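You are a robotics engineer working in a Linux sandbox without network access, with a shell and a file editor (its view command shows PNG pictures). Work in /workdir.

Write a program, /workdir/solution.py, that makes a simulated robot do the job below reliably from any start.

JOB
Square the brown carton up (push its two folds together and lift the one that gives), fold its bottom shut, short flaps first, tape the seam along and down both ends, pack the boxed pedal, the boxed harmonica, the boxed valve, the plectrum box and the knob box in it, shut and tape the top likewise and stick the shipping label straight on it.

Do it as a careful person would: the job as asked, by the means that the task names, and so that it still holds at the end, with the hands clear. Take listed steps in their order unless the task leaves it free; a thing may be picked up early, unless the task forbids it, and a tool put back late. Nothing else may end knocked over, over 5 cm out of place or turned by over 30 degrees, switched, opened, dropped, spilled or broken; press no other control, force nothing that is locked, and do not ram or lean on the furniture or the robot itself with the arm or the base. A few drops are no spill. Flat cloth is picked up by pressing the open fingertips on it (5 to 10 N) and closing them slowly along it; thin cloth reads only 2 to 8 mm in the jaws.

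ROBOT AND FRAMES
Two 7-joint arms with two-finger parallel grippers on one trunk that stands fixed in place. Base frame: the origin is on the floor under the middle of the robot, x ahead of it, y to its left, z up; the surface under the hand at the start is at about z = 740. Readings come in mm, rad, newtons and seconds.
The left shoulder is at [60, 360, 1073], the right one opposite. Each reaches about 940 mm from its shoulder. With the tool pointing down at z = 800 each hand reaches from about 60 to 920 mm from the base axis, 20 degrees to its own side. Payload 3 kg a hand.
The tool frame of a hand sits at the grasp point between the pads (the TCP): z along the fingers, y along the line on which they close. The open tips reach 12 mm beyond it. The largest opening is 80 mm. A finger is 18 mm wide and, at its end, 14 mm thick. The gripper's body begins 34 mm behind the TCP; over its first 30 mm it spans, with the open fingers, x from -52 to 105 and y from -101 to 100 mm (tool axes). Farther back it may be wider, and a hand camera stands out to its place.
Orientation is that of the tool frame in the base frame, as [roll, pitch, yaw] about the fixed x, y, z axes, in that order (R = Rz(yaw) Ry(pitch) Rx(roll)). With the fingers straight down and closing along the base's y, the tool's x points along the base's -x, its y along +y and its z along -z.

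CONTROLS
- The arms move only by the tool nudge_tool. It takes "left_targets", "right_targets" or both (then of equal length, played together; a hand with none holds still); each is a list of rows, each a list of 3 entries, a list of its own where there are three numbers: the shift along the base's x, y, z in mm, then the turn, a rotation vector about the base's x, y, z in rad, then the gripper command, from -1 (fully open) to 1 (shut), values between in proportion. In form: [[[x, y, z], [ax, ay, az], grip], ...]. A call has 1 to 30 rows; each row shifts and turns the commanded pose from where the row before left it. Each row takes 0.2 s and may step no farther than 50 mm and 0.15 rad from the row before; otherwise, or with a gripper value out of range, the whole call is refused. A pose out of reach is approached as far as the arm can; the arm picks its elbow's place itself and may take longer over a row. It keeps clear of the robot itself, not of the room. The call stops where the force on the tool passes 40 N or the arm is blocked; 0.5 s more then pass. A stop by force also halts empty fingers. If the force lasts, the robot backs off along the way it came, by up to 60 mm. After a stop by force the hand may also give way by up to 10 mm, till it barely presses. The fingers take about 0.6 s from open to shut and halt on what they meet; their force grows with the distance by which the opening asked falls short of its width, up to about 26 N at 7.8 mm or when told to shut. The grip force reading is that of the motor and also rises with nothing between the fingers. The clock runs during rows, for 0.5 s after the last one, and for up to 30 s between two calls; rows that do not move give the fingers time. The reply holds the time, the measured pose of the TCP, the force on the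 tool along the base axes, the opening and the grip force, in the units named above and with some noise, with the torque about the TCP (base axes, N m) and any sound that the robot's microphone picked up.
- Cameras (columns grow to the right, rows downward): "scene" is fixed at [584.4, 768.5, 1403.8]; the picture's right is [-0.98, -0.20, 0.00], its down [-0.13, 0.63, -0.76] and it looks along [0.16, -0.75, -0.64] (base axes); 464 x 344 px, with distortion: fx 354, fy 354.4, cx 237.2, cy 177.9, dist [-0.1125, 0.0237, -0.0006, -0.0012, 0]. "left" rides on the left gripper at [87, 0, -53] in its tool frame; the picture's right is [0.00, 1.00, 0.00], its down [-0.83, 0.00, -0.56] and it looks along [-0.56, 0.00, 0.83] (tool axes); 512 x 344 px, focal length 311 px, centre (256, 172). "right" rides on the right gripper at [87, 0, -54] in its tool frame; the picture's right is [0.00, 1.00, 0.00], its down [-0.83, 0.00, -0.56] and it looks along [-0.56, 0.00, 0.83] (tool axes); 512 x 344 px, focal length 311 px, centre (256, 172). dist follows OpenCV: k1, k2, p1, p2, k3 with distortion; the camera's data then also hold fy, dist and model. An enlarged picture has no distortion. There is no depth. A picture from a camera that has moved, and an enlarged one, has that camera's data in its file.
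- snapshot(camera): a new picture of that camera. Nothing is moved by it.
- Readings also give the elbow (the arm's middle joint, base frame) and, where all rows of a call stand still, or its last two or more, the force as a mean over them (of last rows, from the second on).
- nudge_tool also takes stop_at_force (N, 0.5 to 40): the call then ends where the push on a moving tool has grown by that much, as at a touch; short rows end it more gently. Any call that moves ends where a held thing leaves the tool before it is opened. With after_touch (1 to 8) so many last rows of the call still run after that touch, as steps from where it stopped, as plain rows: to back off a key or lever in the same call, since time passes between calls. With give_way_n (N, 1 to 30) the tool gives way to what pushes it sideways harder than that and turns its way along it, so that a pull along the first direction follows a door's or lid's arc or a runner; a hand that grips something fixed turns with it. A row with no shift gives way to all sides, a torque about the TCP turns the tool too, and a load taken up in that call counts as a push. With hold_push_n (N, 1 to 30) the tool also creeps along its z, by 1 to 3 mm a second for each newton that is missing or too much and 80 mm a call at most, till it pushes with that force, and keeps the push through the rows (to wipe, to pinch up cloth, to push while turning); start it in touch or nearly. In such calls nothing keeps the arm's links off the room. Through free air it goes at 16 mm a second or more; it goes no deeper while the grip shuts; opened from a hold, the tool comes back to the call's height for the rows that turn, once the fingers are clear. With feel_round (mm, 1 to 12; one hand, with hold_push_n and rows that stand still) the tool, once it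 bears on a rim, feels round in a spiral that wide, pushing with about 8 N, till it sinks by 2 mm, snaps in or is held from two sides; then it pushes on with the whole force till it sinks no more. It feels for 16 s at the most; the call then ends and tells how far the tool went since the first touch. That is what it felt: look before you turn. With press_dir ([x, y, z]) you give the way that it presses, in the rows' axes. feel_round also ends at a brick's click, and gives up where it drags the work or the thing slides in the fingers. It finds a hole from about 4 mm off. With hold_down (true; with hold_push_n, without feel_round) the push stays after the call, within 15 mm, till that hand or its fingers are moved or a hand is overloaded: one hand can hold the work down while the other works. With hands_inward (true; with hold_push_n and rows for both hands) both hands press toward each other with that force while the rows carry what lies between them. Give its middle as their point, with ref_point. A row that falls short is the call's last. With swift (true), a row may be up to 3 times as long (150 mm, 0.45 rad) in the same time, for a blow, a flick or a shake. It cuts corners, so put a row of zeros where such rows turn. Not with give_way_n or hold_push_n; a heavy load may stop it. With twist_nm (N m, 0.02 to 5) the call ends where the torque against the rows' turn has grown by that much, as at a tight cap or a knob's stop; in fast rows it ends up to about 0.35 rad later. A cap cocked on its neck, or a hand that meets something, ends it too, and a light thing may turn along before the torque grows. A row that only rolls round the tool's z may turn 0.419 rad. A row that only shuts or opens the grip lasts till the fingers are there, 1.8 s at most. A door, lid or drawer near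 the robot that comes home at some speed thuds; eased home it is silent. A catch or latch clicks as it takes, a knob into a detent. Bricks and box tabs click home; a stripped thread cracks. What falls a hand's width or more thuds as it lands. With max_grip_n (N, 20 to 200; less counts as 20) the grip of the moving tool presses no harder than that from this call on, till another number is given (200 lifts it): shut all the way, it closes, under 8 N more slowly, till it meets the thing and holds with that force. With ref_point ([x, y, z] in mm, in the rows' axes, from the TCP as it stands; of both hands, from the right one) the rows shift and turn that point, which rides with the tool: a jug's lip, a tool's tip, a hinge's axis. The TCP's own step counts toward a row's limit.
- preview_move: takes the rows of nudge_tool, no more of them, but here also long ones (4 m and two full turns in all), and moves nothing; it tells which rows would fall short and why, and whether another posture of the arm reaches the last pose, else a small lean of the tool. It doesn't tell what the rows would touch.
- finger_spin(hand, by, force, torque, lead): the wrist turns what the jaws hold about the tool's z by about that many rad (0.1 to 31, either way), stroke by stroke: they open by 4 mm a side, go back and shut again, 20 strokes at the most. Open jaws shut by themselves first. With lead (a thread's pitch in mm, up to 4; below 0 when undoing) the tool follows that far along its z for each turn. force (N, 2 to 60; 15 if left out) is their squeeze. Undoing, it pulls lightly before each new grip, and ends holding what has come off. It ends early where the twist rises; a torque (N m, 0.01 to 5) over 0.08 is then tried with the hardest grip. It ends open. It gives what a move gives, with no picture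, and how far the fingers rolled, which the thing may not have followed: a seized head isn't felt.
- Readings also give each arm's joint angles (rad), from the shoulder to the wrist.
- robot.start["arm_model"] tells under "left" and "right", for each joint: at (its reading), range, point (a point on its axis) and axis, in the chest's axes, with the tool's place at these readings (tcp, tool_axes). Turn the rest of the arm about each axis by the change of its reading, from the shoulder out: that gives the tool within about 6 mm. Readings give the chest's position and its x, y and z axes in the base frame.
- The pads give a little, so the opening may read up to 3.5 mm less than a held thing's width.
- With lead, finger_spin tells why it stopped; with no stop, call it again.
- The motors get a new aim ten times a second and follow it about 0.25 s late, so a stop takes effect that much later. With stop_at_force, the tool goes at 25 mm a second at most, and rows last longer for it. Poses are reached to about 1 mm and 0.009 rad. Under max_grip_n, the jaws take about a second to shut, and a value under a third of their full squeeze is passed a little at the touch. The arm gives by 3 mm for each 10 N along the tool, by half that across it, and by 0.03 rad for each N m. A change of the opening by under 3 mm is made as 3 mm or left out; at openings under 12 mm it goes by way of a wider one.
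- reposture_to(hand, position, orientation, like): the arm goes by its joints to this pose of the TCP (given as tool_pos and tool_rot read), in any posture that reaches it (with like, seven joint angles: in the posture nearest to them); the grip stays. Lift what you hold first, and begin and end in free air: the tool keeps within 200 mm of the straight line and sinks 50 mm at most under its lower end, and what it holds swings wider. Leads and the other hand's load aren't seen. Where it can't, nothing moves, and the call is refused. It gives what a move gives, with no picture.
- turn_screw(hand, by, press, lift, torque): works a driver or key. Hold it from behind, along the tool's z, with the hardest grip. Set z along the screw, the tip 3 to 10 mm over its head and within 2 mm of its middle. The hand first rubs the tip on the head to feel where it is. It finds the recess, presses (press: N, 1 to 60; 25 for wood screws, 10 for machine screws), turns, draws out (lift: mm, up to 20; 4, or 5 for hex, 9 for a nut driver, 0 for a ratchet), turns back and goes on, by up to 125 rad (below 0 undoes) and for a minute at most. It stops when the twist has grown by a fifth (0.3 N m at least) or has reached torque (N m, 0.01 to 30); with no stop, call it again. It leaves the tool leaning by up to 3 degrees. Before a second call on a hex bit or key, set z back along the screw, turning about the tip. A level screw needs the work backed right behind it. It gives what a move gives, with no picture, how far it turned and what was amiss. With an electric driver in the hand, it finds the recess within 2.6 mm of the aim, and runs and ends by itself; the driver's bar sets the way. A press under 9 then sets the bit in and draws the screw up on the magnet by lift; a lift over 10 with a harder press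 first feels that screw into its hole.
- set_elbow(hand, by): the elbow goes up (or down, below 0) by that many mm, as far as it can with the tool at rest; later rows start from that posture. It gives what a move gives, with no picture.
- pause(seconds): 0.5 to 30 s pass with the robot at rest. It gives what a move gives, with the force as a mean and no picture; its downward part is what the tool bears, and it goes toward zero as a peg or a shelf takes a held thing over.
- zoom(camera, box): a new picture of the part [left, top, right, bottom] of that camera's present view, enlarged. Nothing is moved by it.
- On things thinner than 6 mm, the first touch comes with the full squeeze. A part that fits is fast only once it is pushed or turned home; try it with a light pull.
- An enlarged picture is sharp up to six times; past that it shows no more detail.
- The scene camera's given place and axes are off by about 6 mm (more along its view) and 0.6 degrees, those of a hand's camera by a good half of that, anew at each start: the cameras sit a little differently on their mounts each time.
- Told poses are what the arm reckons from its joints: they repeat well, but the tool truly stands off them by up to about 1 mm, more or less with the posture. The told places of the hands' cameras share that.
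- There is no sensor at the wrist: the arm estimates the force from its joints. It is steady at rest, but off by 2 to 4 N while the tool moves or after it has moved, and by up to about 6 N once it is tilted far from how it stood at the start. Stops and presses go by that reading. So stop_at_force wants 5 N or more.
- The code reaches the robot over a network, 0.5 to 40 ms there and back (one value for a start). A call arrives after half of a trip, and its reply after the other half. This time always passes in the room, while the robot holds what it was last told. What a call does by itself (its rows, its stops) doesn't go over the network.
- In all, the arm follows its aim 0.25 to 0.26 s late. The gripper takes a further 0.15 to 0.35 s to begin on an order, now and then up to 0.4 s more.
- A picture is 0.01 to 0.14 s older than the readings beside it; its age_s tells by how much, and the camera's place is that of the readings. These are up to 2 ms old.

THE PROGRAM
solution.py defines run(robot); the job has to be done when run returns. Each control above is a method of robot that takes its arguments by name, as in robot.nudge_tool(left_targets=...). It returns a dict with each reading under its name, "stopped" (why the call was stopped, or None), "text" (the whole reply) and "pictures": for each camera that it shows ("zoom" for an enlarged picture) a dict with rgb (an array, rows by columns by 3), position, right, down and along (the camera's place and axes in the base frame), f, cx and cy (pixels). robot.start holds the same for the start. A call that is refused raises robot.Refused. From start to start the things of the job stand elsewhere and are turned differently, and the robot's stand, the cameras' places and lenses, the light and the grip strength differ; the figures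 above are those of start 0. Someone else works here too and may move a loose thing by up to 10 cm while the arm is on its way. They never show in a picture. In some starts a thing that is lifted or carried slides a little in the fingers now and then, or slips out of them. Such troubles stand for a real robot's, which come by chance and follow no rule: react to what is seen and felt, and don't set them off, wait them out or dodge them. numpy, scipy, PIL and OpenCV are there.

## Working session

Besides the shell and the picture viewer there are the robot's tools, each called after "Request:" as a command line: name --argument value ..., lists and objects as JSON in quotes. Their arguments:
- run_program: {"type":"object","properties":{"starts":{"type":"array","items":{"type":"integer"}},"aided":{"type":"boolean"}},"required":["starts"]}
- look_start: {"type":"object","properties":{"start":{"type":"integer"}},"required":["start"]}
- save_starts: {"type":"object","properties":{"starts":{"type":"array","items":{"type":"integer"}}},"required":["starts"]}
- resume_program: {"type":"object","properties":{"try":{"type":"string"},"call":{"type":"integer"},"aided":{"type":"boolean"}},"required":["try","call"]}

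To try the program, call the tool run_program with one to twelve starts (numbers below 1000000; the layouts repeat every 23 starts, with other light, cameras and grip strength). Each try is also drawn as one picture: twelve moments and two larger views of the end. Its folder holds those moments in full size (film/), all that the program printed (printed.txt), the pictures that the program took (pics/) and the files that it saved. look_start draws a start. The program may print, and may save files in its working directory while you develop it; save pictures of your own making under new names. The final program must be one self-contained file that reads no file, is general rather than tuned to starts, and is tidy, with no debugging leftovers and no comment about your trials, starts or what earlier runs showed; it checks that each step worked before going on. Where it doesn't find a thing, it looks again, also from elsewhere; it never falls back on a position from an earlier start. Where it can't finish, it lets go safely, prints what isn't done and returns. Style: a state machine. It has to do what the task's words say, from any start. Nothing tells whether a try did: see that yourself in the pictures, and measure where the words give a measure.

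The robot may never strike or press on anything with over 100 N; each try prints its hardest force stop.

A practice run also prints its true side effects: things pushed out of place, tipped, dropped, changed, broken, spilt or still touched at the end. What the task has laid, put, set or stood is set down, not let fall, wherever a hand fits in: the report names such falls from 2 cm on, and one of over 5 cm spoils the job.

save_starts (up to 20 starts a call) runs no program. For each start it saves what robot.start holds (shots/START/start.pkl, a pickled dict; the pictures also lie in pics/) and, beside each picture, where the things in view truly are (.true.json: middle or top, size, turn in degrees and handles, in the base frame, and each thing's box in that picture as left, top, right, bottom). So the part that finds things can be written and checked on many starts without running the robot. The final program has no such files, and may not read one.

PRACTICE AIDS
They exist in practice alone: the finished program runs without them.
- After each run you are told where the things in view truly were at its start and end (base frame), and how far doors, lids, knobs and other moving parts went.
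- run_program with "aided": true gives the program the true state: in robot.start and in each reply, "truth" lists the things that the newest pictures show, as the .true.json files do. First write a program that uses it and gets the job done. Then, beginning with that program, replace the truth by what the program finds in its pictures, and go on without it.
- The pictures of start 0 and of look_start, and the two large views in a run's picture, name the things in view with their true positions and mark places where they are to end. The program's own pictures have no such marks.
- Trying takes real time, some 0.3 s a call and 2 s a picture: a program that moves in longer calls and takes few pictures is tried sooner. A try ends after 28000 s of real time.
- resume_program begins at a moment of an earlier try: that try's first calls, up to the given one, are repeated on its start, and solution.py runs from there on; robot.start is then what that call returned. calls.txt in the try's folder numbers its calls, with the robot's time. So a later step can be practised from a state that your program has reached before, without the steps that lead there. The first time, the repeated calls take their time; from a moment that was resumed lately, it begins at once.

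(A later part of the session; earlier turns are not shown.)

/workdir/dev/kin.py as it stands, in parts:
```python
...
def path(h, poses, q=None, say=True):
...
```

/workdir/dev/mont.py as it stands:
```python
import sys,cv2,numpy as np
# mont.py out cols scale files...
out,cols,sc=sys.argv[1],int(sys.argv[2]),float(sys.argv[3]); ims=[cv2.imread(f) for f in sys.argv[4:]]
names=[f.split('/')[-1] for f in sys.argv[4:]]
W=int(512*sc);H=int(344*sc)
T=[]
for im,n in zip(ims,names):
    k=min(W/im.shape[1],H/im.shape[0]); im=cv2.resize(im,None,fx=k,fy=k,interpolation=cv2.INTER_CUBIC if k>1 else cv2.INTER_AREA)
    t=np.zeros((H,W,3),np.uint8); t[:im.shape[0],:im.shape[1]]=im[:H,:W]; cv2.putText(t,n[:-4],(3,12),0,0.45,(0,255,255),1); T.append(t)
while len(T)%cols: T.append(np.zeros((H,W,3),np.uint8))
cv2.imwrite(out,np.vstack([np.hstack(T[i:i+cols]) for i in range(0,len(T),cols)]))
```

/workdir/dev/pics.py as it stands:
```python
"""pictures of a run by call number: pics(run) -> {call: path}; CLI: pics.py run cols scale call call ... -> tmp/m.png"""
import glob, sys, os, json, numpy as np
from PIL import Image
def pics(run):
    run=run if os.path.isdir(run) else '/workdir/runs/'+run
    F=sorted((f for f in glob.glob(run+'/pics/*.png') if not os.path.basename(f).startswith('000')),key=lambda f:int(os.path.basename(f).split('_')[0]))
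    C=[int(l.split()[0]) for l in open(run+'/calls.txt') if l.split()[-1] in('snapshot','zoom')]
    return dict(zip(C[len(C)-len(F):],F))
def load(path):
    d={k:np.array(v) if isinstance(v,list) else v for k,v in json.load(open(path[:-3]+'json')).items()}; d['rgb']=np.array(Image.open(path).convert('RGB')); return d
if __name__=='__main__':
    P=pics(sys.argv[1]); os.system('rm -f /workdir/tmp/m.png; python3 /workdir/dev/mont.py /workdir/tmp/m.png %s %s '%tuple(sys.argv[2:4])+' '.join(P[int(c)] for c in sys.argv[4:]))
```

View /workdir/runs/062_start7/film.png

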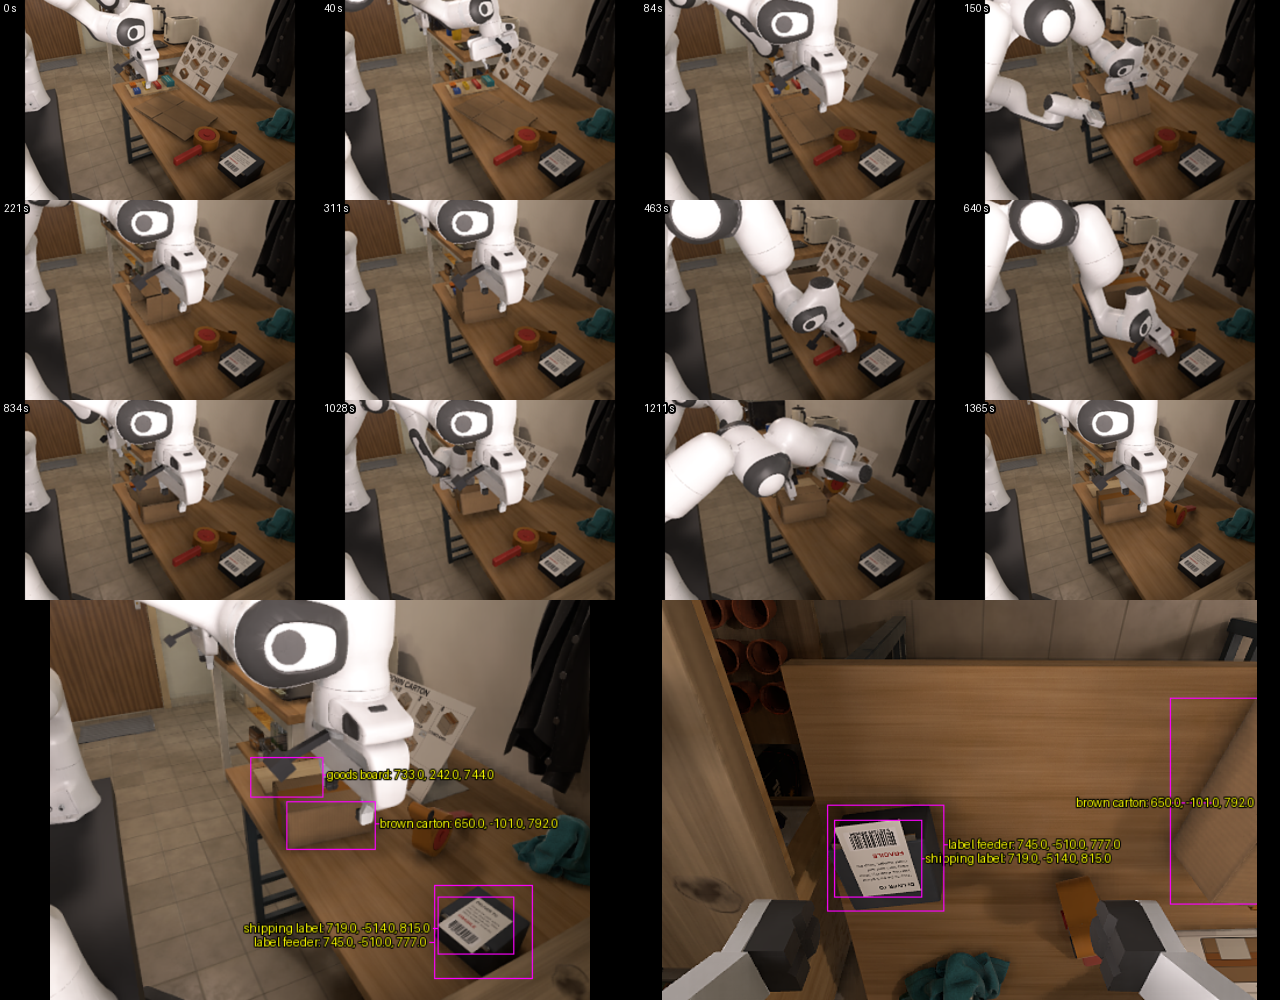

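```bash
cd /workdir; for s in 12 21; do echo "== $s"; sed -n '/turn_upright/,$p' runs/062_start$s/log.txt | cut -c1-150 | head -70; grep -E "fold_short" runs/062_start$s/trace.txt | tail -22 | head -16| cut -c1-330; done
```

```text
== 12
[275] 636s turn_upright
     see carton  665,-75,-6.4,90,90,90,90,-2.3  #279 x2
     see carton  662,-78,-6.6,-0.6,0.3,-0.7,2.1,1.4 err 3.5,-3.0,0.4,-0.6,0.3,-1.2,1.3,1.4  #301 x2
[304] 707s spread_long
     see carton  662,-78,-6.6,-0.7,0.5,-0.5,1.8,1.7 err 3.6,-2.8,0.4,-0.7,0.5,-1.0,1.0,0.3  #307 x2
[318] 749s spread_long
     see carton  660,-79,-6.6,0.1,-0.3,-56,-54,2.2 err 2.6,-0.9,0.4,0.1,-0.3,-0.2,1.5,0.5  #322 x2
[325] 758s spread_short
     see carton  660,-79,-6.6,0.2,-0.1,-56,-54,2.3  #328 x2
[339] 802s spread_short
     see carton  658,-78,-5.4,-42,-40,-56,-55,2.3 err 4.0,-0.7,-0.4,-2.4,1.3,-0.3,0.9,0.1  #343 x2
[346] 815s pick
     see goods boxed pedal 821,224,763,-89,0.4  #349 x2
[358] 835s stow
     see goods boxed pedal 657,-68,762,84,1.0  #369 x2
[372] 862s pick
     see goods boxed harmonica 740,224,756,-90,0.5  #375 x2
[384] 881s stow
     see goods boxed harmonica 670,-70,792,84,0.1  #394 x2
[397] 905s pick
     see goods boxed valve 671,222,758,-89,0.8  #400 x2
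[409] 923s stow
     see goods boxed valve 638,-65,796,84,0.7 err 0.2,0.5,2.8,-0.1,0.7  #419 x2
[422] 947s pick
     see goods plectrum box 601,264,752,-90,1.3 err 0.7,-0.5,-4.1,0.2,1.3  #425 x2
[434] 965s stow
     see goods plectrum box 668,-95,814,86,1.2 err 1.3,-0.2,0.6,1.6,-5.8  #444 x2
[447] 990s pick
     see goods knob box 607,180,757,-90,0.2  #450 x2
[459] 1008s stow
     see goods knob box 644,-39,819,85,1.3  #469 x2
[472] 1031s pick
[472] 1031s spread_long
     see carton  658,-78,-5.4,-40,-40,-55,-54,2.4 err 4.1,-0.5,-0.4,-0.1,1.1,0.0,1.0,0.0  #475 x2
[478] 1037s fold_short
SETBACK [484] fold_short: stopped in row 11 (left hand): the force on the tool passed its limit at 40 N (the readings are from after the stop); the co
[488] 1070s spread_long
     see carton  668,-80,-7.4,50,73,-55,-54,2.3 err 4.2,-0.8,-0.4,-0.2,0.6,0.1,1.8,-0.0  #491 x2
[494] 1078s fold_short
SETBACK [498] fold_short: stopped in row 19 (left hand): the force on the tool passed its limit at 40 N (the readings are from after the stop); the co
[502] 1107s spread_long
     see carton  685,-83,-7.6,53,77,-56,-54,2.0 err 4.1,-1.4,-0.6,-0.2,0.6,-0.3,1.3,-0.3  #505 x2
[508] 1114s fold_short
SETBACK [512] fold_short: stopped in row 17 (left hand): the force on the tool passed its limit at 40 N (the readings are from after the stop); the co
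[516] 1144s spread_long
     see carton  695,-85,-7.8,54,78,-56,-55,1.9 err 3.3,-0.8,0.2,0.1,0.7,-0.4,0.9,-0.1  #519 x2
[522] 1151s fold_short
     see carton  698,-86,-7.2,87,84,-55,-54,1.8 err 3.6,-1.0,-0.2,-5.7,0.3,0.0,1.7,-0.1  #536 x2
[539] 1210s fold_long
     see carton  699,-112,0.3,90,88,33,50,1.6 err 3.8,-0.8,-0.7,-2.3,0.7,-0.2,0.1,-0.2  #550 x2
[553] 1253s fold_long
     see carton  697,-116,2.3,83,89,48,50,1.5 err 2.1,-0.9,0.3,-9.4,0.8,-1.3,0.2,-0.1 BAD #564 x2
[567] 1294s take_gun
     see gun  737,-376,0.9  #571 x1
[580] 1322s tape
     see carton  698,-116,2.3,83,89,48,50,1.5 err 2.2,-0.9,0.3,-9.5,0.3,-0.9,0.4,0.0 BAD #583 x2
SETBACK [590] tape: the right hand did not get to its aim
[592] 1346s return_gun
[600] 1369s check_tape
     see carton  696,-115,1.5,90,90,90,90,1.3 err 3.1,0.1,-0.5,-2.1,1.6,39,39,-0.2 BAD #603 x2
     see tape_cover  0.0,0.2,0.2  #609 x2
[612] 1386s tidy_gun
     see gun  741,-375,1.1  #617 x1
[628] 1415s tidy_gun
     see gun  734,-379,0.3  #631 x1
[631] 1420s take_gun
     see gun  734,-380,-0.2  #634 x1
[643] 1442s tape
     see carton  696,-116,2.2,84,88,50,52,1.5 err 2.3,-0.5,0.2,-8.4,-0.1,-1.0,0.2,0.2 BAD #646 x2
SETBACK [653] tape: the right hand did not get to its aim
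481 1049s fold_short:430 nud l[475 -59 942] F[ 1 -1  0] o0.0 q[0.45 0.24 0.32 2.17 0.21 0.6  0.5 ] r[841 -98 945] F[ 0 -2 -1] o0.0 q[ 0.08  0.97  0.35  1.02 -0.04  0.95 -2.8 ] 
482 1050s fold_short:431 nud l[475 -59 880] F[2 1 0] o0.0 q[0.46 0.37 0.3  2.18 0.19 0.46 0.48] r[841 -98 883] F[-2  1  1] o0.0 q[ 0.08  1.05  0.35  1.04 -0.06  0.85 -2.82] 
483 1057s fold_short:432 nud l[584 -69 869] F[-6  0  2] o0.0 q[ 0.78  0.55 -0.11  2.05 -0.14  0.04  0.8 ] r[740 -86 869] F[4 1 3] o0.0 q[ 0.06  0.94  0.37  1.22  0.03  1.15 -2.79] 
484 1060s fold_short:432 nud l[581 -72 854] F[ 4 -3  7] o8.8 q[ 1.06  0.62 -0.38  2.   -0.22  0.15  0.91] r[738 -83 835] F[-3  1  2] o0.0 q[ 0.17  1.03  0.29  1.08 -0.08  1.25 -2.68] stopped in row 11 (left hand): the force on the tool passed its limit at 40 N (the readings are from
495 1083s fold_short:428 nud l[ 500  421 1080] F[0 1 0] o80.0 q[-0.09 -0.31 -0.04  2.38 -0.02  1.08 -0.12] 
496 1089s fold_short:430 nud l[571 -64 942] F[ 1  2 -2] o0.0 q[ 0.59  0.37  0.1   2.08 -0.09  0.26  0.67] r[766 -97 945] F[ 1  0 -1] o0.0 q[ 0.12  0.88  0.28  1.09  0.09  1.27 -2.76] 
497 1091s fold_short:431 nud l[571 -64 886] F[1 0 0] o0.0 q[ 0.61  0.48  0.07  2.08 -0.11  0.15  0.69] r[766 -95 887] F[ 2  0 -1] o0.0 q[ 0.12  0.94  0.28  1.13  0.08  1.17 -2.78] 
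498 1096s fold_short:432 nud l[589 -69 854] F[2 2 5] o0.8 q[ 1.01  0.62 -0.34  1.98 -0.24  0.17  0.88] r[754 -90 832] F[-3 -2  4] o0.0 q[ 0.22  1.05  0.21  1.04 -0.03  1.22 -2.67] stopped in row 19 (left hand): the force on the tool passed its limit at 40 N (the readings are from
509 1120s fold_short:428 nud l[ 500  419 1079] F[2 1 0] o79.4 q[-0.09 -0.32 -0.04  2.39 -0.01  1.07 -0.12] 
510 1127s fold_short:430 nud l[590 -70 942] F[3 1 1] o0.0 q[ 0.61  0.41  0.07  2.02 -0.07  0.26  0.65] r[779 -99 944] F[ 1  2 -2] o0.0 q[ 0.16  0.9   0.2   1.05  0.16  1.25 -2.81] 
511 1129s fold_short:431 nud l[590 -70 882] F[1 1 0] o0.0 q[ 0.62  0.53  0.05  2.02 -0.09  0.15  0.66] r[779 -98 885] F[ 0 -2 -2] o0.0 q[ 0.16  1.    0.21  1.03  0.15  1.21 -2.82] 
512 1133s fold_short:432 nud l[609 -74 854] F[ 3 -1  4] o4.2 q[ 0.96  0.65 -0.3   1.92 -0.2   0.17  0.83] r[766 -94 834] F[-1  1  3] o0.0 q[ 0.24  1.03  0.14  1.06  0.05  1.16 -2.72] stopped in row 17 (left hand): the force on the tool passed its limit at 40 N (the readings are from
523 1156s fold_short:428 nud l[ 499  420 1079] F[ 2 -1  1] o80.0 q[-0.1  -0.32 -0.04  2.39 -0.01  1.07 -0.12] 
524 1163s fold_short:430 nud l[601 -68 941] F[-1  0 -1] o0.0 q[ 0.6   0.43  0.07  2.   -0.08  0.26  0.64] r[ 786 -102  943] F[ 0  1 -2] o0.0 q[ 0.19  0.9   0.13  1.04  0.23  1.23 -2.86] 
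525 1164s fold_short:431 nud l[600 -68 881] F[2 0 2] o0.0 q[ 0.62  0.55  0.04  1.99 -0.09  0.15  0.65] r[ 786 -102  882] F[-3  1  0] o0.0 q[ 0.19  0.99  0.14  1.03  0.22  1.18 -2.87] 
526 1168s fold_short:432 nud l[608 -70 831] F[5 0 4] o0.0 q[ 0.94  0.7  -0.29  1.9  -0.2   0.18  0.82] r[777 -99 828] F[-8  2  5] o0.0 q[ 0.29  1.04  0.05  1.07  0.1   1.1  -2.74] 
== 21
[327] 728s turn_upright
     see carton  662,-74,-6.0,90,90,90,90,-1.7  #331 x2
     see carton  661,-76,-8.1,0.8,-0.4,0.4,2.1,0.8  #353 x2
[356] 798s spread_long
     see carton  662,-75,-7.5,0.6,-0.3,-0.2,1.2,1.3  #359 x2
[370] 842s spread_long
     see carton  661,-76,-7.5,0.6,-0.2,-56,-54,1.7  #374 x2
[377] 853s spread_short
     see carton  661,-76,-7.5,0.5,-0.4,-56,-54,1.8  #380 x2
[391] 897s spread_short
     see carton  660,-76,-6.6,-43,-39,-56,-54,1.7  #395 x2
[398] 910s pick
     see goods boxed pedal 843,181,761,90,0.4 err 1.0,-0.9,-3.2,-0.3,0.4  #401 x2
[410] 931s stow
     see goods boxed pedal 655,-64,762,83,0.6  #421 x2
[424] 957s pick
     see goods boxed harmonica 763,182,754,89,0.6 err 0.6,0.4,-2.5,-0.6,0.6  #427 x2
[436] 975s stow
     see goods boxed harmonica 668,-67,789,83,0.4  #447 x2
[450] 1001s pick
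     see goods boxed valve 693,182,758,89,0.2  #453 x2
[462] 1019s stow
     see goods boxed valve 639,-61,795,84,0.5  #472 x2
[475] 1043s pick
     see goods plectrum box 623,225,751,-90,0.4 err 1.3,-0.5,-5.0,0.1,0.4  #478 x2
SETBACK [487] pick: the plectrum box is not between the fingers
[489] 1068s pick
     see goods plectrum box 623,225,752,89,2.2 err 1.0,-1.2,-3.9,-0.6,2.2  #492 x2
[501] 1084s stow
     see goods plectrum box 644,-86,817,84,0.4  #511 x2
[514] 1108s pick
     see goods knob box 622,141,757,90,1.0  #517 x2
[526] 1126s stow
     see goods knob box 647,-40,821,83,0.6 err -0.5,1.2,3.6,-0.4,0.6  #536 x2
[539] 1149s pick
[539] 1149s spread_long
     see carton  661,-83,-4.8,-40,-40,-68,-54,1.6  #542 x2
[545] 1155s fold_short
SETBACK [551] fold_short: stopped in row 2 (left hand): the force on the tool passed its limit at 46 N (the readings are from after the stop); the com
[555] 1189s spread_long
     see carton  674,-86,-5.0,53,77,-69,-54,1.8  #558 x2
[561] 1196s fold_short
SETBACK [566] fold_short: stopped in row 2 (left hand): the force on the tool passed its limit at 46 N (the readings are from after the stop); the com
[571] 1227s spread_long
     see carton  693,-89,-4.7,55,82,-68,-55,1.6  #574 x2
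[577] 1234s fold_short
SETBACK [582] fold_short: stopped in row 3 (left hand): the force on the tool passed its limit at 45 N (the readings are from after the stop); the com
[586] 1263s spread_long
     see carton  703,-91,-4.1,57,84,-69,-55,1.6 err 2.9,-0.1,-0.1,1.1,0.4,-0.6,0.5,-0.0  #589 x2
[592] 1270s fold_short
SETBACK [597] fold_short: stopped in row 3 (left hand): the force on the tool passed its limit at 45 N (the readings are from after the stop); the com
161 391s fold_short:438 nud l[ 608   85 1042] F[-3 -1 -3] o0.0 q[ 0.6   0.06 -0.13  2.25  0.23  0.35  0.2 ] r[ 718 -240 1038] F[-1 -1 -2] o0.0 q[ 0.24  0.53 -0.19  1.39  0.39  1.44 -3.06] 
546 1161s fold_short:428 nud l[ 499  420 1079] F[-1 -2  0] o80.0 q[-0.01 -0.32 -0.12  2.39 -0.04  1.07 -0.11] 
547 1166s fold_short:430 nud l[478 -67 941] F[-3  0  1] o0.0 q[0.49 0.26 0.28 2.14 0.2  0.61 0.52] r[ 843 -104  944] F[-2  1 -3] o0.0 q[ 0.3   0.93 -0.04  1.04  0.33  0.95 -2.96] 
548 1168s fold_short:431 nud l[479 -66 879] F[-1 -2  0] o0.0 q[0.49 0.39 0.28 2.15 0.2  0.48 0.49] r[ 843 -104  883] F[-2  1 -2] o0.0 q[ 0.29  1.01 -0.02  1.05  0.33  0.85 -2.99] 
549 1174s fold_short:432 nud l[587 -76 868] F[-9  0  4] o0.0 q[ 0.79  0.57 -0.12  2.03 -0.12  0.06  0.8 ] r[743 -94 869] F[ 1 -1  1] o0.0 q[ 0.31  0.91 -0.01  1.19  0.35  1.21 -2.94] 
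550 1177s fold_short:432 nud l[583 -78 851] F[20  0 33] o0.0 q[ 1.07  0.64 -0.38  1.97 -0.21  0.18  0.92] r[746 -92 832] F[-6  0  3] o0.0 q[ 0.39  1.02 -0.08  1.07  0.22  1.24 -2.82] 
551 1178s fold_short:434 nud l[584 -80 854] F[ 2 -2  4] o9.4 q[ 1.08  0.64 -0.39  1.97 -0.21  0.18  0.93] r[746 -91 833] F[-4 -1  1] o0.0 q[ 0.39  1.01 -0.08  1.08  0.22  1.24 -2.81] stopped in row 2 (left hand): the force on the tool passed its limit at 46 N (the readings are from 
562 1203s fold_short:428 nud l[ 499  420 1080] F[ 0 -2  0] o79.6 q[-0.09 -0.32 -0.04  2.39 -0.02  1.07 -0.12] 
563 1208s fold_short:430 nud l[579 -75 941] F[-1  1 -2] o0.0 q[ 0.62  0.4   0.07  2.04 -0.16  0.27  0.79] r[770 -95 944] F[-2 -1 -2] o0.0 q[ 0.34  0.9  -0.09  1.01  0.38  1.35 -2.92] 
564 1210s fold_short:431 nud l[579 -75 883] F[-1  1  0] o0.0 q[ 0.65  0.52  0.03  2.03 -0.18  0.15  0.81] r[769 -95 884] F[-2 -1 -3] o0.0 q[ 0.33  0.98 -0.07  1.02  0.38  1.28 -2.93] 
565 1214s fold_short:432 nud l[594 -78 852] F[19 -1 32] o0.0 q[ 0.99  0.64 -0.32  1.93 -0.31  0.21  0.99] r[761 -92 829] F[-5  0  2] o0.0 q[ 0.43  1.07 -0.17  1.    0.3   1.24 -2.84] 
566 1214s fold_short:434 nud l[595 -79 854] F[ 0 -4  2] o0.0 q[ 0.98  0.64 -0.32  1.93 -0.31  0.2   0.99] r[760 -91 830] F[-4  0  2] o0.0 q[ 0.43  1.06 -0.17  1.    0.29  1.24 -2.84] stopped in row 2 (left hand): the force on the tool passed its limit at 46 N (the readings are from 
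578 1240s fold_short:428 nud l[ 500  420 1080] F[ 0  0 -1] o80.0 q[-0.09 -0.32 -0.04  2.39 -0.01  1.07 -0.13] 
579 1246s fold_short:430 nud l[598 -80 942] F[-1  0  0] o0.0 q[ 0.63  0.44  0.04  1.97 -0.16  0.28  0.79] r[786 -98 944] F[-2  0 -4] o0.0 q[ 0.12  0.92  0.27  1.04  0.1   1.23 -2.85] 
580 1247s fold_short:431 nud l[598 -79 880] F[-1  0 -1] o0.0 q[ 0.65  0.56  0.02  1.96 -0.18  0.16  0.81] r[785 -98 883] F[-2 -1 -1] o0.0 q[ 0.15  1.01  0.23  1.02  0.13  1.18 -2.88] 
581 1251s fold_short:432 nud l[612 -83 852] F[16  1 31] o0.0 q[ 0.95  0.68 -0.29  1.86 -0.3   0.24  0.96] r[777 -95 830] F[-7  2  2] o0.0 q[ 0.25  1.05  0.14  1.05  0.    1.1  -2.76] 
```

```bash
cd /workdir; python3 - <<'E'
import sys,os; sys.path.insert(0,'dev')
from pics import *
A=pics('runs/062_start12'); B=pics('runs/062_start21')
os.system('python3 dev/mont.py tmp/m.png 3 1.3 '+' '.join([A[475],A[491],A[494],B[542],B[558],B[561]]))
E
for s in 4 6 7 13 14 19; do echo "== $s"; awk '/stow/{f=1;next} f&&/see goods/{print;f=0} /fold_short/{print l} /see carton/{l=$0}' runs/062_start$s/log.txt | tail -6|cut -c1-110; done
```

```text
== 4
     see goods boxed valve 661,379,753,-88,0.2 err 0.0,-1.0,-5.9,-0.5,0.2  #463 x4
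     see goods boxed valve 605,52,764,84,0.8 err 0.1,0.4,3.6,-0.5,0.8  #488 x2
     see goods plectrum box 660,19,813,84,1.7  #513 x2
     see goods knob box 590,345,751,8.9,48 err -0.1,0.2,-6.8,90,48 BAD #535 x2
     see goods knob box 666,67,815,84,0.8  #570 x2
     see carton  657,33,-6.2,-40,-41,-55,-54,1.6  #576 x2
== 6
     see goods boxed harmonica 668,-19,791,85,0.4  #398 x2
     see goods boxed valve 765,250,756,89,0.3 err -2.7,-0.1,-2.6,0.4,0.3  #420 x2
     see goods boxed valve 635,-18,795,86,0.3  #439 x2
     see goods plectrum box 653,-36,815,-2.5,0.5 err -0.7,-1.6,-0.3,2.5,-8.5 BAD #464 x2
     see goods knob box 656,10.0,818,-4.4,3.8 err -0.6,-1.0,1.0,0.6,-6.2 BAD #490 x2
     see carton  654,-28,-4.8,-40,-40,-57,-53,1.7  #496 x2
== 7
     see goods boxed pedal 659,-12,761,84,0.3  #377 x2
     see goods boxed harmonica 667,-15,791,83,0.2  #402 x2
     see goods boxed valve FAIL true 614,-10,760,86,0.0 BAD #427 x3
     see goods plectrum box 651,-36,815,83,1.2 err -0.9,0.2,3.2,-0.6,1.2  #455 x2
     see goods knob box 568,17,772,80,0.8 err -0.2,1.8,4.7,-0.5,0.8  #481 x2
     see carton  657,-25,-6.6,-40,-40,-65,-54,2.1  #487 x2
== 13
     see goods boxed pedal 659,-9.6,761,85,0.2  #375 x2
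     see goods boxed harmonica 674,-14,791,84,0.4  #415 x2
     see goods boxed valve 643,-9.4,797,86,1.3 err -0.5,2.6,3.6,-0.4,1.3  #440 x2
     see goods plectrum box 644,-36,817,-4.3,1.1  #465 x2
     see goods knob box 650,12,822,-4.8,1.2 err -1.2,1.5,5.4,0.2,1.2  #490 x2
     see carton  659,-22,-5.3,-41,-42,-57,-56,2.0  #496 x2
== 14
     see goods boxed pedal 658,-7.6,761,86,0.2  #368 x2
     see goods boxed harmonica 671,-8.8,790,86,0.7  #408 x2
     see goods boxed valve 640,-6.1,795,86,0.9  #433 x2
     see goods plectrum box FAIL true 645,-31,816,-5.0,0.0 BAD #458 x5
     see goods knob box 647,14,821,86,0.3 err -0.6,0.4,4.4,0.6,0.3  #492 x2
     see carton  657,-19,-4.4,-40,-41,-57,-55,2.1  #498 x2
== 19
     see goods boxed pedal 655,-7.1,761,84,0.2  #359 x2
     see goods boxed harmonica 665,-8.9,790,84,0.2  #384 x2
     see goods boxed valve 614,0.5,764,85,4.0 err -0.2,-0.5,3.7,0.7,4.0  #409 x2
     see goods plectrum box 651,-28,813,83,1.0  #434 x2
     see goods knob box 660,17,814,84,0.0  #460 x2
     see carton  657,-17,-5.9,-41,-42,-55,-55,1.5  #466 x2
```

View /workdir/tmp/m.png

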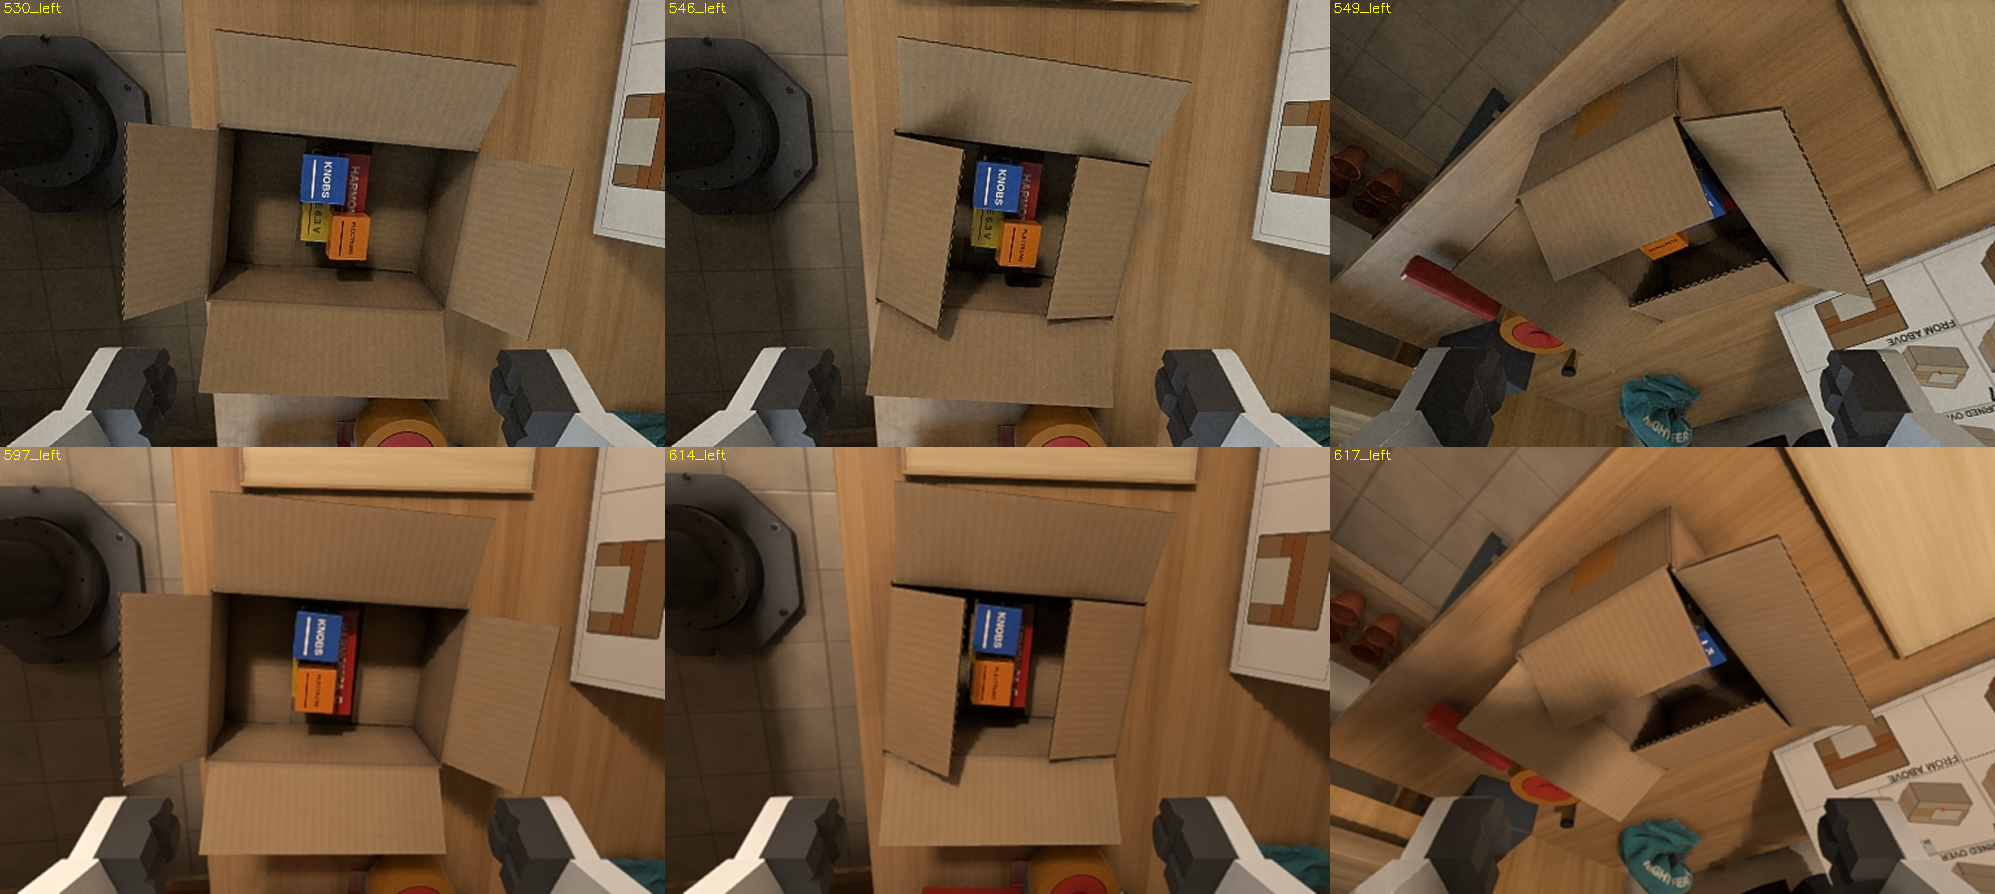

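```bash
cd /workdir; grep -E "stow|put_back" runs/062_start4/trace.txt | cut -c1-210 | head -40; for s in 13 14 21; do echo "== $s"; grep -B12 "SETBACK.*pick" runs/062_start$s/log.txt | tail -4 | cut -c1-140; n=$(grep "SETBACK.*pick" runs/062_start$s/log.txt | head -1 | sed -E 's/.*\[([0-9]+)\].*/\1/'); awk -v n=$n '$1>=n-4 && $1<=n' runs/062_start$s/trace.txt | sed -E 's/q\[[^]]*\]//g'| cut -c1-200; done
```

```text
374 864s stow:679 nud l[810 389 809] F[ 1  1 -2] o49.7 q[ 0.03  1.   -0.01  1.21 -0.37  0.99 -1.3 ] 
375 869s stow:680 nud l[659  36 877] F[0 0 0] o49.7 q[ 0.43  0.71  0.16  1.53 -0.45  1.08 -0.87] 
377 877s put_back:700 nud l[809 396 802] F[0 0 1] o49.4 q[ 0.03  1.   -0.02  1.22 -0.36  0.98 -1.31] 
378 878s put_back:702 nud l[810 394 792] F[0 1 0] o49.4 q[ 0.03  1.03 -0.02  1.2  -0.36  0.96 -1.3 ] stopped in row 7 (left hand): the force on the tool changed by as much as was asked; the commanded p
379 880s put_back:703 nud l[810 396 792] F[1 1 0] o64.2 q[ 0.03  1.03 -0.02  1.2  -0.36  0.96 -1.3 ] 
380 881s put_back:705 nud l[810 360 892] F[3 2 0] o64.2 q[ 0.06  0.86  0.    1.23 -0.35  1.11 -1.3 ] 
406 922s stow:679 nud l[808 402 808] F[ 1  2 -1] o49.9 q[ 0.04  0.99 -0.05  1.23 -0.32  0.97 -1.33] 
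407 928s stow:680 nud l[659  43 875] F[ 0  1 -1] o49.9 q[ 0.45  0.7   0.12  1.54 -0.42  1.07 -0.89] 
408 930s stow:682 nud l[659  43 795] F[ 1  2 -1] o49.9 q[ 0.46  0.84  0.1   1.52 -0.45  0.96 -0.84] 
409 932s stow:684 nud l[659  43 776] F[2 2 2] o49.9 q[ 0.48  0.87  0.08  1.51 -0.43  0.94 -0.85] 
410 934s stow:688 nud l[659  43 775] F[1 0 0] o59.8 q[ 0.48  0.88  0.08  1.51 -0.44  0.93 -0.84] 
411 937s stow:690 nud l[659  44 875] F[0 1 0] o59.8 q[ 0.47  0.7   0.1   1.55 -0.4   1.06 -0.9 ] 
412 938s stow:691 nud l[658  43 956] F[1 1 0] o59.8 q[ 0.46  0.59  0.12  1.52 -0.38  1.2  -0.94] 
413 942s stow:694 nud l[ 610   43 1051] F[1 2 0] o79.8 q[0.48 0.45 0.01 1.46 0.13 1.49 0.46] 
414 943s stow:694 nud l[ 610   43 1051] F[1 2 0] o79.8 q[0.48 0.45 0.01 1.46 0.13 1.49 0.46] 
416 946s stow:694 nud l[660  48 908] F[2 1 1] o79.8 q[ 0.45  0.65  0.11  1.52 -0.34  1.14 -0.86] 
417 948s stow:694 nud l[660  48 908] F[2 1 1] o79.8 q[ 0.45  0.65  0.11  1.52 -0.34  1.14 -0.86] 
431 968s stow:679 nud l[728 393 794] F[ 1  3 -1] o29.6 q[ 0.08  0.77 -0.09  1.69 -0.37  0.74 -1.24] 
432 974s stow:680 nud l[664  43 874] F[ 0  1 -1] o29.6 q[ 0.51  0.65  0.05  1.65 -0.48  0.91 -0.79] 
433 976s stow:682 nud l[669  42 811] F[ 2  1 -1] o29.6 q[ 0.51  0.78  0.04  1.6  -0.51  0.83 -0.76] 
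434 978s stow:684 nud l[669  41 800] F[1 0 1] o29.6 q[ 0.52  0.81  0.03  1.59 -0.51  0.82 -0.75] stopped in row 5 (left hand): the force on the tool changed by as much as was asked; the commanded p
435 979s stow:685 nud l[669  42 801] F[ 2  1 -1] o29.6 q[ 0.52  0.8   0.03  1.6  -0.51  0.82 -0.75] 
436 981s stow:688 nud l[669  42 802] F[2 1 0] o39.5 q[ 0.52  0.8   0.03  1.6  -0.51  0.82 -0.75] 
437 983s stow:690 nud l[665  42 875] F[0 0 0] o39.5 q[ 0.51  0.65  0.05  1.65 -0.49  0.9  -0.78] 
438 984s stow:691 nud l[658  44 954] F[ 0  0 -1] o39.5 q[ 0.5   0.52  0.08  1.66 -0.46  1.02 -0.84] 
439 988s stow:694 nud l[ 624   42 1076] F[0 0 0] o79.6 q[ 0.48  0.49 -0.01  1.34  0.13  1.57  0.46] 
440 989s stow:694 nud l[ 624   42 1076] F[1 0 0] o79.6 q[ 0.48  0.49 -0.01  1.33  0.13  1.58  0.45] 
442 992s stow:694 nud l[675  49 962] F[1 2 1] o79.6 q[ 0.43  0.63  0.13  1.42 -0.34  1.26 -0.9 ] 
443 993s stow:694 nud l[675  49 962] F[1 2 0] o79.6 q[ 0.43  0.63  0.13  1.43 -0.34  1.26 -0.9 ] 
457 1012s stow:679 nud l[658 392 796] F[ 1  0 -1] o25.0 q[ 0.13  0.6  -0.14  1.99 -0.41  0.61 -1.17] 
458 1014s stow:680 nud l[658 392 928] F[2 0 0] o0.0 q[ 0.11  0.34 -0.11  2.01 -0.37  0.84 -1.27] stopped in row 6 (left hand): the held thing left the tool; the commanded pose is now the measured o
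479 1046s stow:679 nud l[660 379 796] F[0 1 0] o25.0 q[-0.    0.61  0.02  1.96 -0.54  0.66 -1.07] 
480 1051s stow:680 nud l[649  43 875] F[1 1 0] o25.0 q[ 0.37  0.71  0.24  1.54 -0.46  1.14 -0.88] 
481 1053s stow:682 nud l[640  45 833] F[1 0 0] o25.0 q[ 0.37  0.75  0.23  1.58 -0.48  1.06 -0.84] 
482 1054s stow:684 nud l[640  44 819] F[1 1 0] o25.0 q[ 0.38  0.78  0.22  1.57 -0.49  1.04 -0.83] 
483 1056s stow:688 nud l[640  44 819] F[1 1 1] o35.9 q[ 0.38  0.78  0.22  1.57 -0.49  1.04 -0.83] 
484 1058s stow:690 nud l[649  44 875] F[1 2 1] o35.9 q[ 0.37  0.71  0.24  1.54 -0.46  1.14 -0.88] 
485 1059s stow:691 nud l[657  43 954] F[ 1  1 -1] o35.9 q[ 0.36  0.63  0.26  1.46 -0.42  1.28 -0.94] 
486 1063s stow:694 nud l[ 590   45 1078] F[2 2 0] o79.6 q[0.38 0.37 0.13 1.51 0.09 1.51 0.5 ] 
487 1064s stow:694 nud l[ 590   45 1078] F[2 2 0] o79.6 q[0.38 0.37 0.13 1.51 0.09 1.51 0.5 ] 
== 13
     see goods boxed pedal 659,-9.6,761,85,0.2  #375 x2
[378] 879s pick
     see goods boxed harmonica 760,249,751,-83,17 err 0.1,0.7,-6.4,-0.0,17 BAD #381 x2
SETBACK [391] pick: the boxed harmonica is not between the fingers
388 894s pick:630 nud l[760 242 790] F[-2  1  0] o35.8  
389 895s pick:631 nud l[759 249 766] F[-1  0 -1] o35.8  
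390 897s pick:631 nud l[759 249 766] F[-1 -1 -1] o29.4  
391 900s pick:632 nud l[759 249 766] F[-1  0 -1] o36.4  
== 14
     see goods boxed pedal 658,-7.6,761,86,0.2  #368 x2
[371] 859s pick
     see goods boxed harmonica 736,329,750,86,14 err 0.8,0.0,-6.8,0.6,14 BAD #374 x2
SETBACK [384] pick: the boxed harmonica is not between the fingers
381 874s pick:630 nud l[734 320 790] F[0 1 1] o36.5  
382 876s pick:631 nud l[734 328 765] F[0 1 1] o36.5  
383 878s pick:631 nud l[734 328 766] F[0 1 0] o29.6  
384 880s pick:632 nud l[734 328 766] F[0 1 0] o35.7  
== 21
     see goods boxed valve 639,-61,795,84,0.5  #472 x2
[475] 1043s pick
     see goods plectrum box 623,225,751,-90,0.4 err 1.3,-0.5,-5.0,0.1,0.4  #478 x2
SETBACK [487] pick: the plectrum box is not between the fingers
483 1056s pick:628 nud l[621 212 800] F[-4  1  0] o79.8  
485 1058s pick:630 nud l[620 218 781] F[-3  0 -1] o49.9  
486 1060s pick:631 nud l[621 225 761] F[-1 -1  0] o49.9  stopped in row 5 (left hand): the force on the tool changed by as much as was asked; the commanded p
487 1061s pick:632 nud l[621 224 761] F[-2 -1  0] o49.9  
```

```bash
cd /workdir; cat runs/062_start1/log.txt | head -30 | cut -c1-150; grep -E "overbend|back_off" runs/062_start1/trace.txt | head -14 | cut -c1-250;  grep -E "overbend" runs/062_start14/trace.txt | head -11 | cut -c1-250; for s in 0 16; do grep -A7 "see goods" runs/062_start$s/log.txt | head -8 | cut -c1-150;  grep -E " pick:" runs/062_start$s/trace.txt | sed -E 's/q\[[^]]*\]//g' | sed -n 5,12p| cut -c1-200; done
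```

```text
[0] 0s survey
     see flat  728,-54,11 err -1.5,-4.8,-0.3  #4 x1
     see calibrate  728,-51,11  #7 x3
     see board  711,273,-5.2 err 15,-3.2,0.8 corner 510,388,0.2 BAD #16 x1
     see calibrate  729,-49,11  #20 x3
     see gun  737,-320,0.1  #29 x2
     see label  743,-506,16  #35 x1
[36] 63s align
     see flat  727,-51,11  #39 x1
[46] 89s align
     see flat  667,-51,-1.3  #49 x1
[49] 94s square
     see carton  670,-48,-1.1,65  #61 x2
[64] 136s overbend
SETBACK [70] overbend: the right hand did not get to its aim
[74] 170s overbend
     see carton  FAIL true 516,-22,-64,2.0 BAD #88 x6
SETBACK [103] overbend: the carton is not to be seen as it should stand
[105] 254s overbend
     see carton  FAIL true 516,-22,-64,2.0 BAD #119 x6
SETBACK [134] overbend: the carton is not to be seen as it should stand
[136] 338s overbend
     see carton  FAIL true 516,-22,-64,2.0 BAD #150 x6
SETBACK [165] overbend: the carton is not to be seen as it should stand
65 141s overbend:264 nud l[452  87 940] F[1 2 1] o0.0 q[ 0.57 -0.    0.04  2.45 -0.    0.7   0.59] r[ 654 -314  882] F[-1  1  0] o0.0 q[-0.03  0.4   0.1   2.05 -0.06  0.7  -1.44] 
66 146s overbend:265 nud l[551 -15 766] F[ 2  3 -3] o0.0 q[ 1.83  1.42 -0.97  2.18  0.3  -0.33  1.3 ] 
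67 148s overbend:266 nud l[552 -16 756] F[ 2  3 -1] o0.0 q[ 1.83  1.44 -0.96  2.16  0.32 -0.33  1.31] stopped in row 6 (left hand): the force on the tool changed by as much as was asked; the commanded p
68 148s overbend:268 nud l[552 -16 756] F[ 3  2 13] o0.0 q[ 1.83  1.45 -0.96  2.16  0.33 -0.33  1.31] 
69 151s overbend:269 nud r[ 656 -254  813] F[ 0  0 -1] o0.0 q[ 0.06  0.57  0.11  2.   -0.1   0.58 -1.31] 
70 158s overbend:270 nud r[661 -37 887] F[2 1 5] o0.0 q[ 0.11  0.6   0.37  1.81  0.16  0.62 -1.27] 
71 159s back_off:128 nud l[538 -16 818] F[ 1  4 -3] o0.0 q[ 1.9   1.28 -1.02  2.29  0.29 -0.32  1.22] 
72 161s back_off:128 nud r[660 -45 951] F[ 1  2 -1] o0.0 q[ 0.08  0.49  0.39  1.81  0.17  0.75 -1.25] 
75 173s overbend:264 nud l[452  85 939] F[ 1  1 -2] o0.0 q[ 0.26 -0.    0.36  2.45 -0.01  0.69  0.6 ] r[ 656 -312  880] F[ 0  2 -2] o0.0 q[-0.13  0.42  0.22  2.04 -0.13  0.7  -1.38] 
76 177s overbend:265 nud l[552 -17 766] F[ 2  3 -2] o0.0 q[ 1.83  1.42 -0.96  2.17  0.34 -0.32  1.27] 
77 179s overbend:266 nud l[552 -17 753] F[2 4 0] o0.0 q[ 1.83  1.45 -0.95  2.15  0.35 -0.32  1.28] stopped in row 6 (left hand): the force on the tool changed by as much as was asked; the commanded p
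78 180s overbend:268 nud l[552 -17 753] F[ 1  7 14] o0.0 q[ 1.83  1.46 -0.95  2.15  0.36 -0.32  1.28] 
79 182s overbend:269 nud r[ 657 -252  812] F[ 0  1 -1] o0.0 q[-0.03  0.58  0.2   1.99 -0.2   0.59 -1.25] 
80 188s overbend:270 nud r[660 -38 876] F[ 0  0 -2] o0.0 q[ 0.04  0.64  0.45  1.81  0.05  0.61 -1.2 ] 
62 134s overbend:264 nud l[448 131 940] F[-1  0  0] o0.0 q[ 0.58 -0.08 -0.05  2.54 -0.01  0.67  0.53] r[ 656 -265  881] F[-1 -2  2] o0.0 q[-0.    0.43  0.16  2.02 -0.1   0.7  -1.35] 
63 138s overbend:265 nud l[550  30 767] F[-1  0  2] o0.0 q[ 1.81  1.4  -0.96  2.28  0.26 -0.44  1.34] 
64 140s overbend:266 nud l[550  30 757] F[-2  0  2] o0.0 q[ 1.8   1.43 -0.95  2.26  0.28 -0.44  1.34] stopped in row 6 (left hand): the force on the tool changed by as much as was asked; the commanded p
65 141s overbend:268 nud l[551  29 757] F[-2  0 16] o0.0 q[ 1.8   1.44 -0.95  2.26  0.29 -0.44  1.34] 
66 143s overbend:269 nud r[ 656 -205  810] F[-1  0  1] o0.0 q[ 0.1   0.6   0.16  1.96 -0.15  0.59 -1.21] 
67 149s overbend:270 nud r[657   9 876] F[-1 -3  1] o0.0 q[ 0.17  0.68  0.39  1.73  0.07  0.62 -1.16] 
68 151s overbend:270 nud r[659  52 855] F[ -4 -12  17] o0.0 q[ 0.08  0.82  0.55  1.69  0.19  0.48 -1.3 ] 
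69 164s overbend:271 pau l[549  30 757] F[-2  0 16] o0.0 q[ 1.81  1.44 -0.94  2.26  0.29 -0.44  1.34] r[659  54 855] F[-1 -9 16] o0.0 q[ 0.08  0.82  0.55  1.69  0.19  0.48 -1.3 ] 
70 168s overbend:272 nud r[ 655 -119  963] F[-1  0  0] o0.0 q[ 0.17  0.4   0.24  1.82 -0.11  0.93 -1.11] 
71 171s overbend:273 nud l[437  70 940] F[0 1 0] o0.0 q[ 1.72 -0.03 -1.06  2.46 -0.03  0.69  0.67] 
     see goods boxed pedal 876,295,761,90,0.9 err 1.0,0.4,-2.8,-0.1,0.9  #456 x2
SETBACK [466] pick: the boxed pedal is not between the fingers
[468] 1064s pick
     see goods boxed pedal 878,295,762,-90,0.7  #471 x2
SETBACK [481] pick: the boxed pedal is not between the fingers
[483] 1087s pick
     see goods boxed pedal 882,295,761,-90,0.0 err 1.4,0.5,-3.0,0.3,0.0  #486 x2
SETBACK [496] pick: the boxed pedal is not between the fingers
460 1050s pick:627 nud l[864 281 818] F[1 3 2] o80.0  
461 1051s pick:628 nud l[864 281 818] F[2 3 3] o80.0  
463 1053s pick:630 nud l[869 287 799] F[2 1 0] o64.0  
464 1054s pick:631 nud l[876 295 776] F[-1 -2  0] o64.0  
465 1056s pick:631 nud l[876 295 778] F[1 0 0] o54.0  
466 1059s pick:632 nud l[876 295 777] F[ 0  2 -2] o64.0  
469 1066s pick:621 nud l[ 782  300 1038] F[0 0 0] o80.0  
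470 1067s pick:621 nud l[ 782  300 1038] F[ 1  2 -1] o80.0  
     see goods boxed pedal 864,195,763,88,0.4  #340 x2
SETBACK [350] pick: the boxed pedal is not between the fingers
[352] 817s pick
     see goods boxed pedal 864,194,762,88,0.2  #355 x2
SETBACK [365] pick: the boxed pedal is not between the fingers
[367] 842s pick
     see goods boxed pedal 864,194,763,88,0.5  #370 x2
SETBACK [380] pick: the boxed pedal is not between the fingers
344 803s pick:627 nud l[850 185 821] F[0 1 0] o80.0  
345 804s pick:628 nud l[850 185 821] F[0 1 0] o80.0  
347 806s pick:630 nud l[855 190 802] F[0 0 1] o64.0  
348 808s pick:631 nud l[862 196 779] F[0 0 1] o64.0  
349 810s pick:631 nud l[863 196 780] F[0 1 2] o53.6  
350 812s pick:632 nud l[862 196 779] F[1 1 0] o64.4  
353 819s pick:621 nud l[ 771  205 1040] F[0 1 1] o80.0  
354 820s pick:621 nud l[ 770  205 1039] F[0 1 0] o80.0  
```

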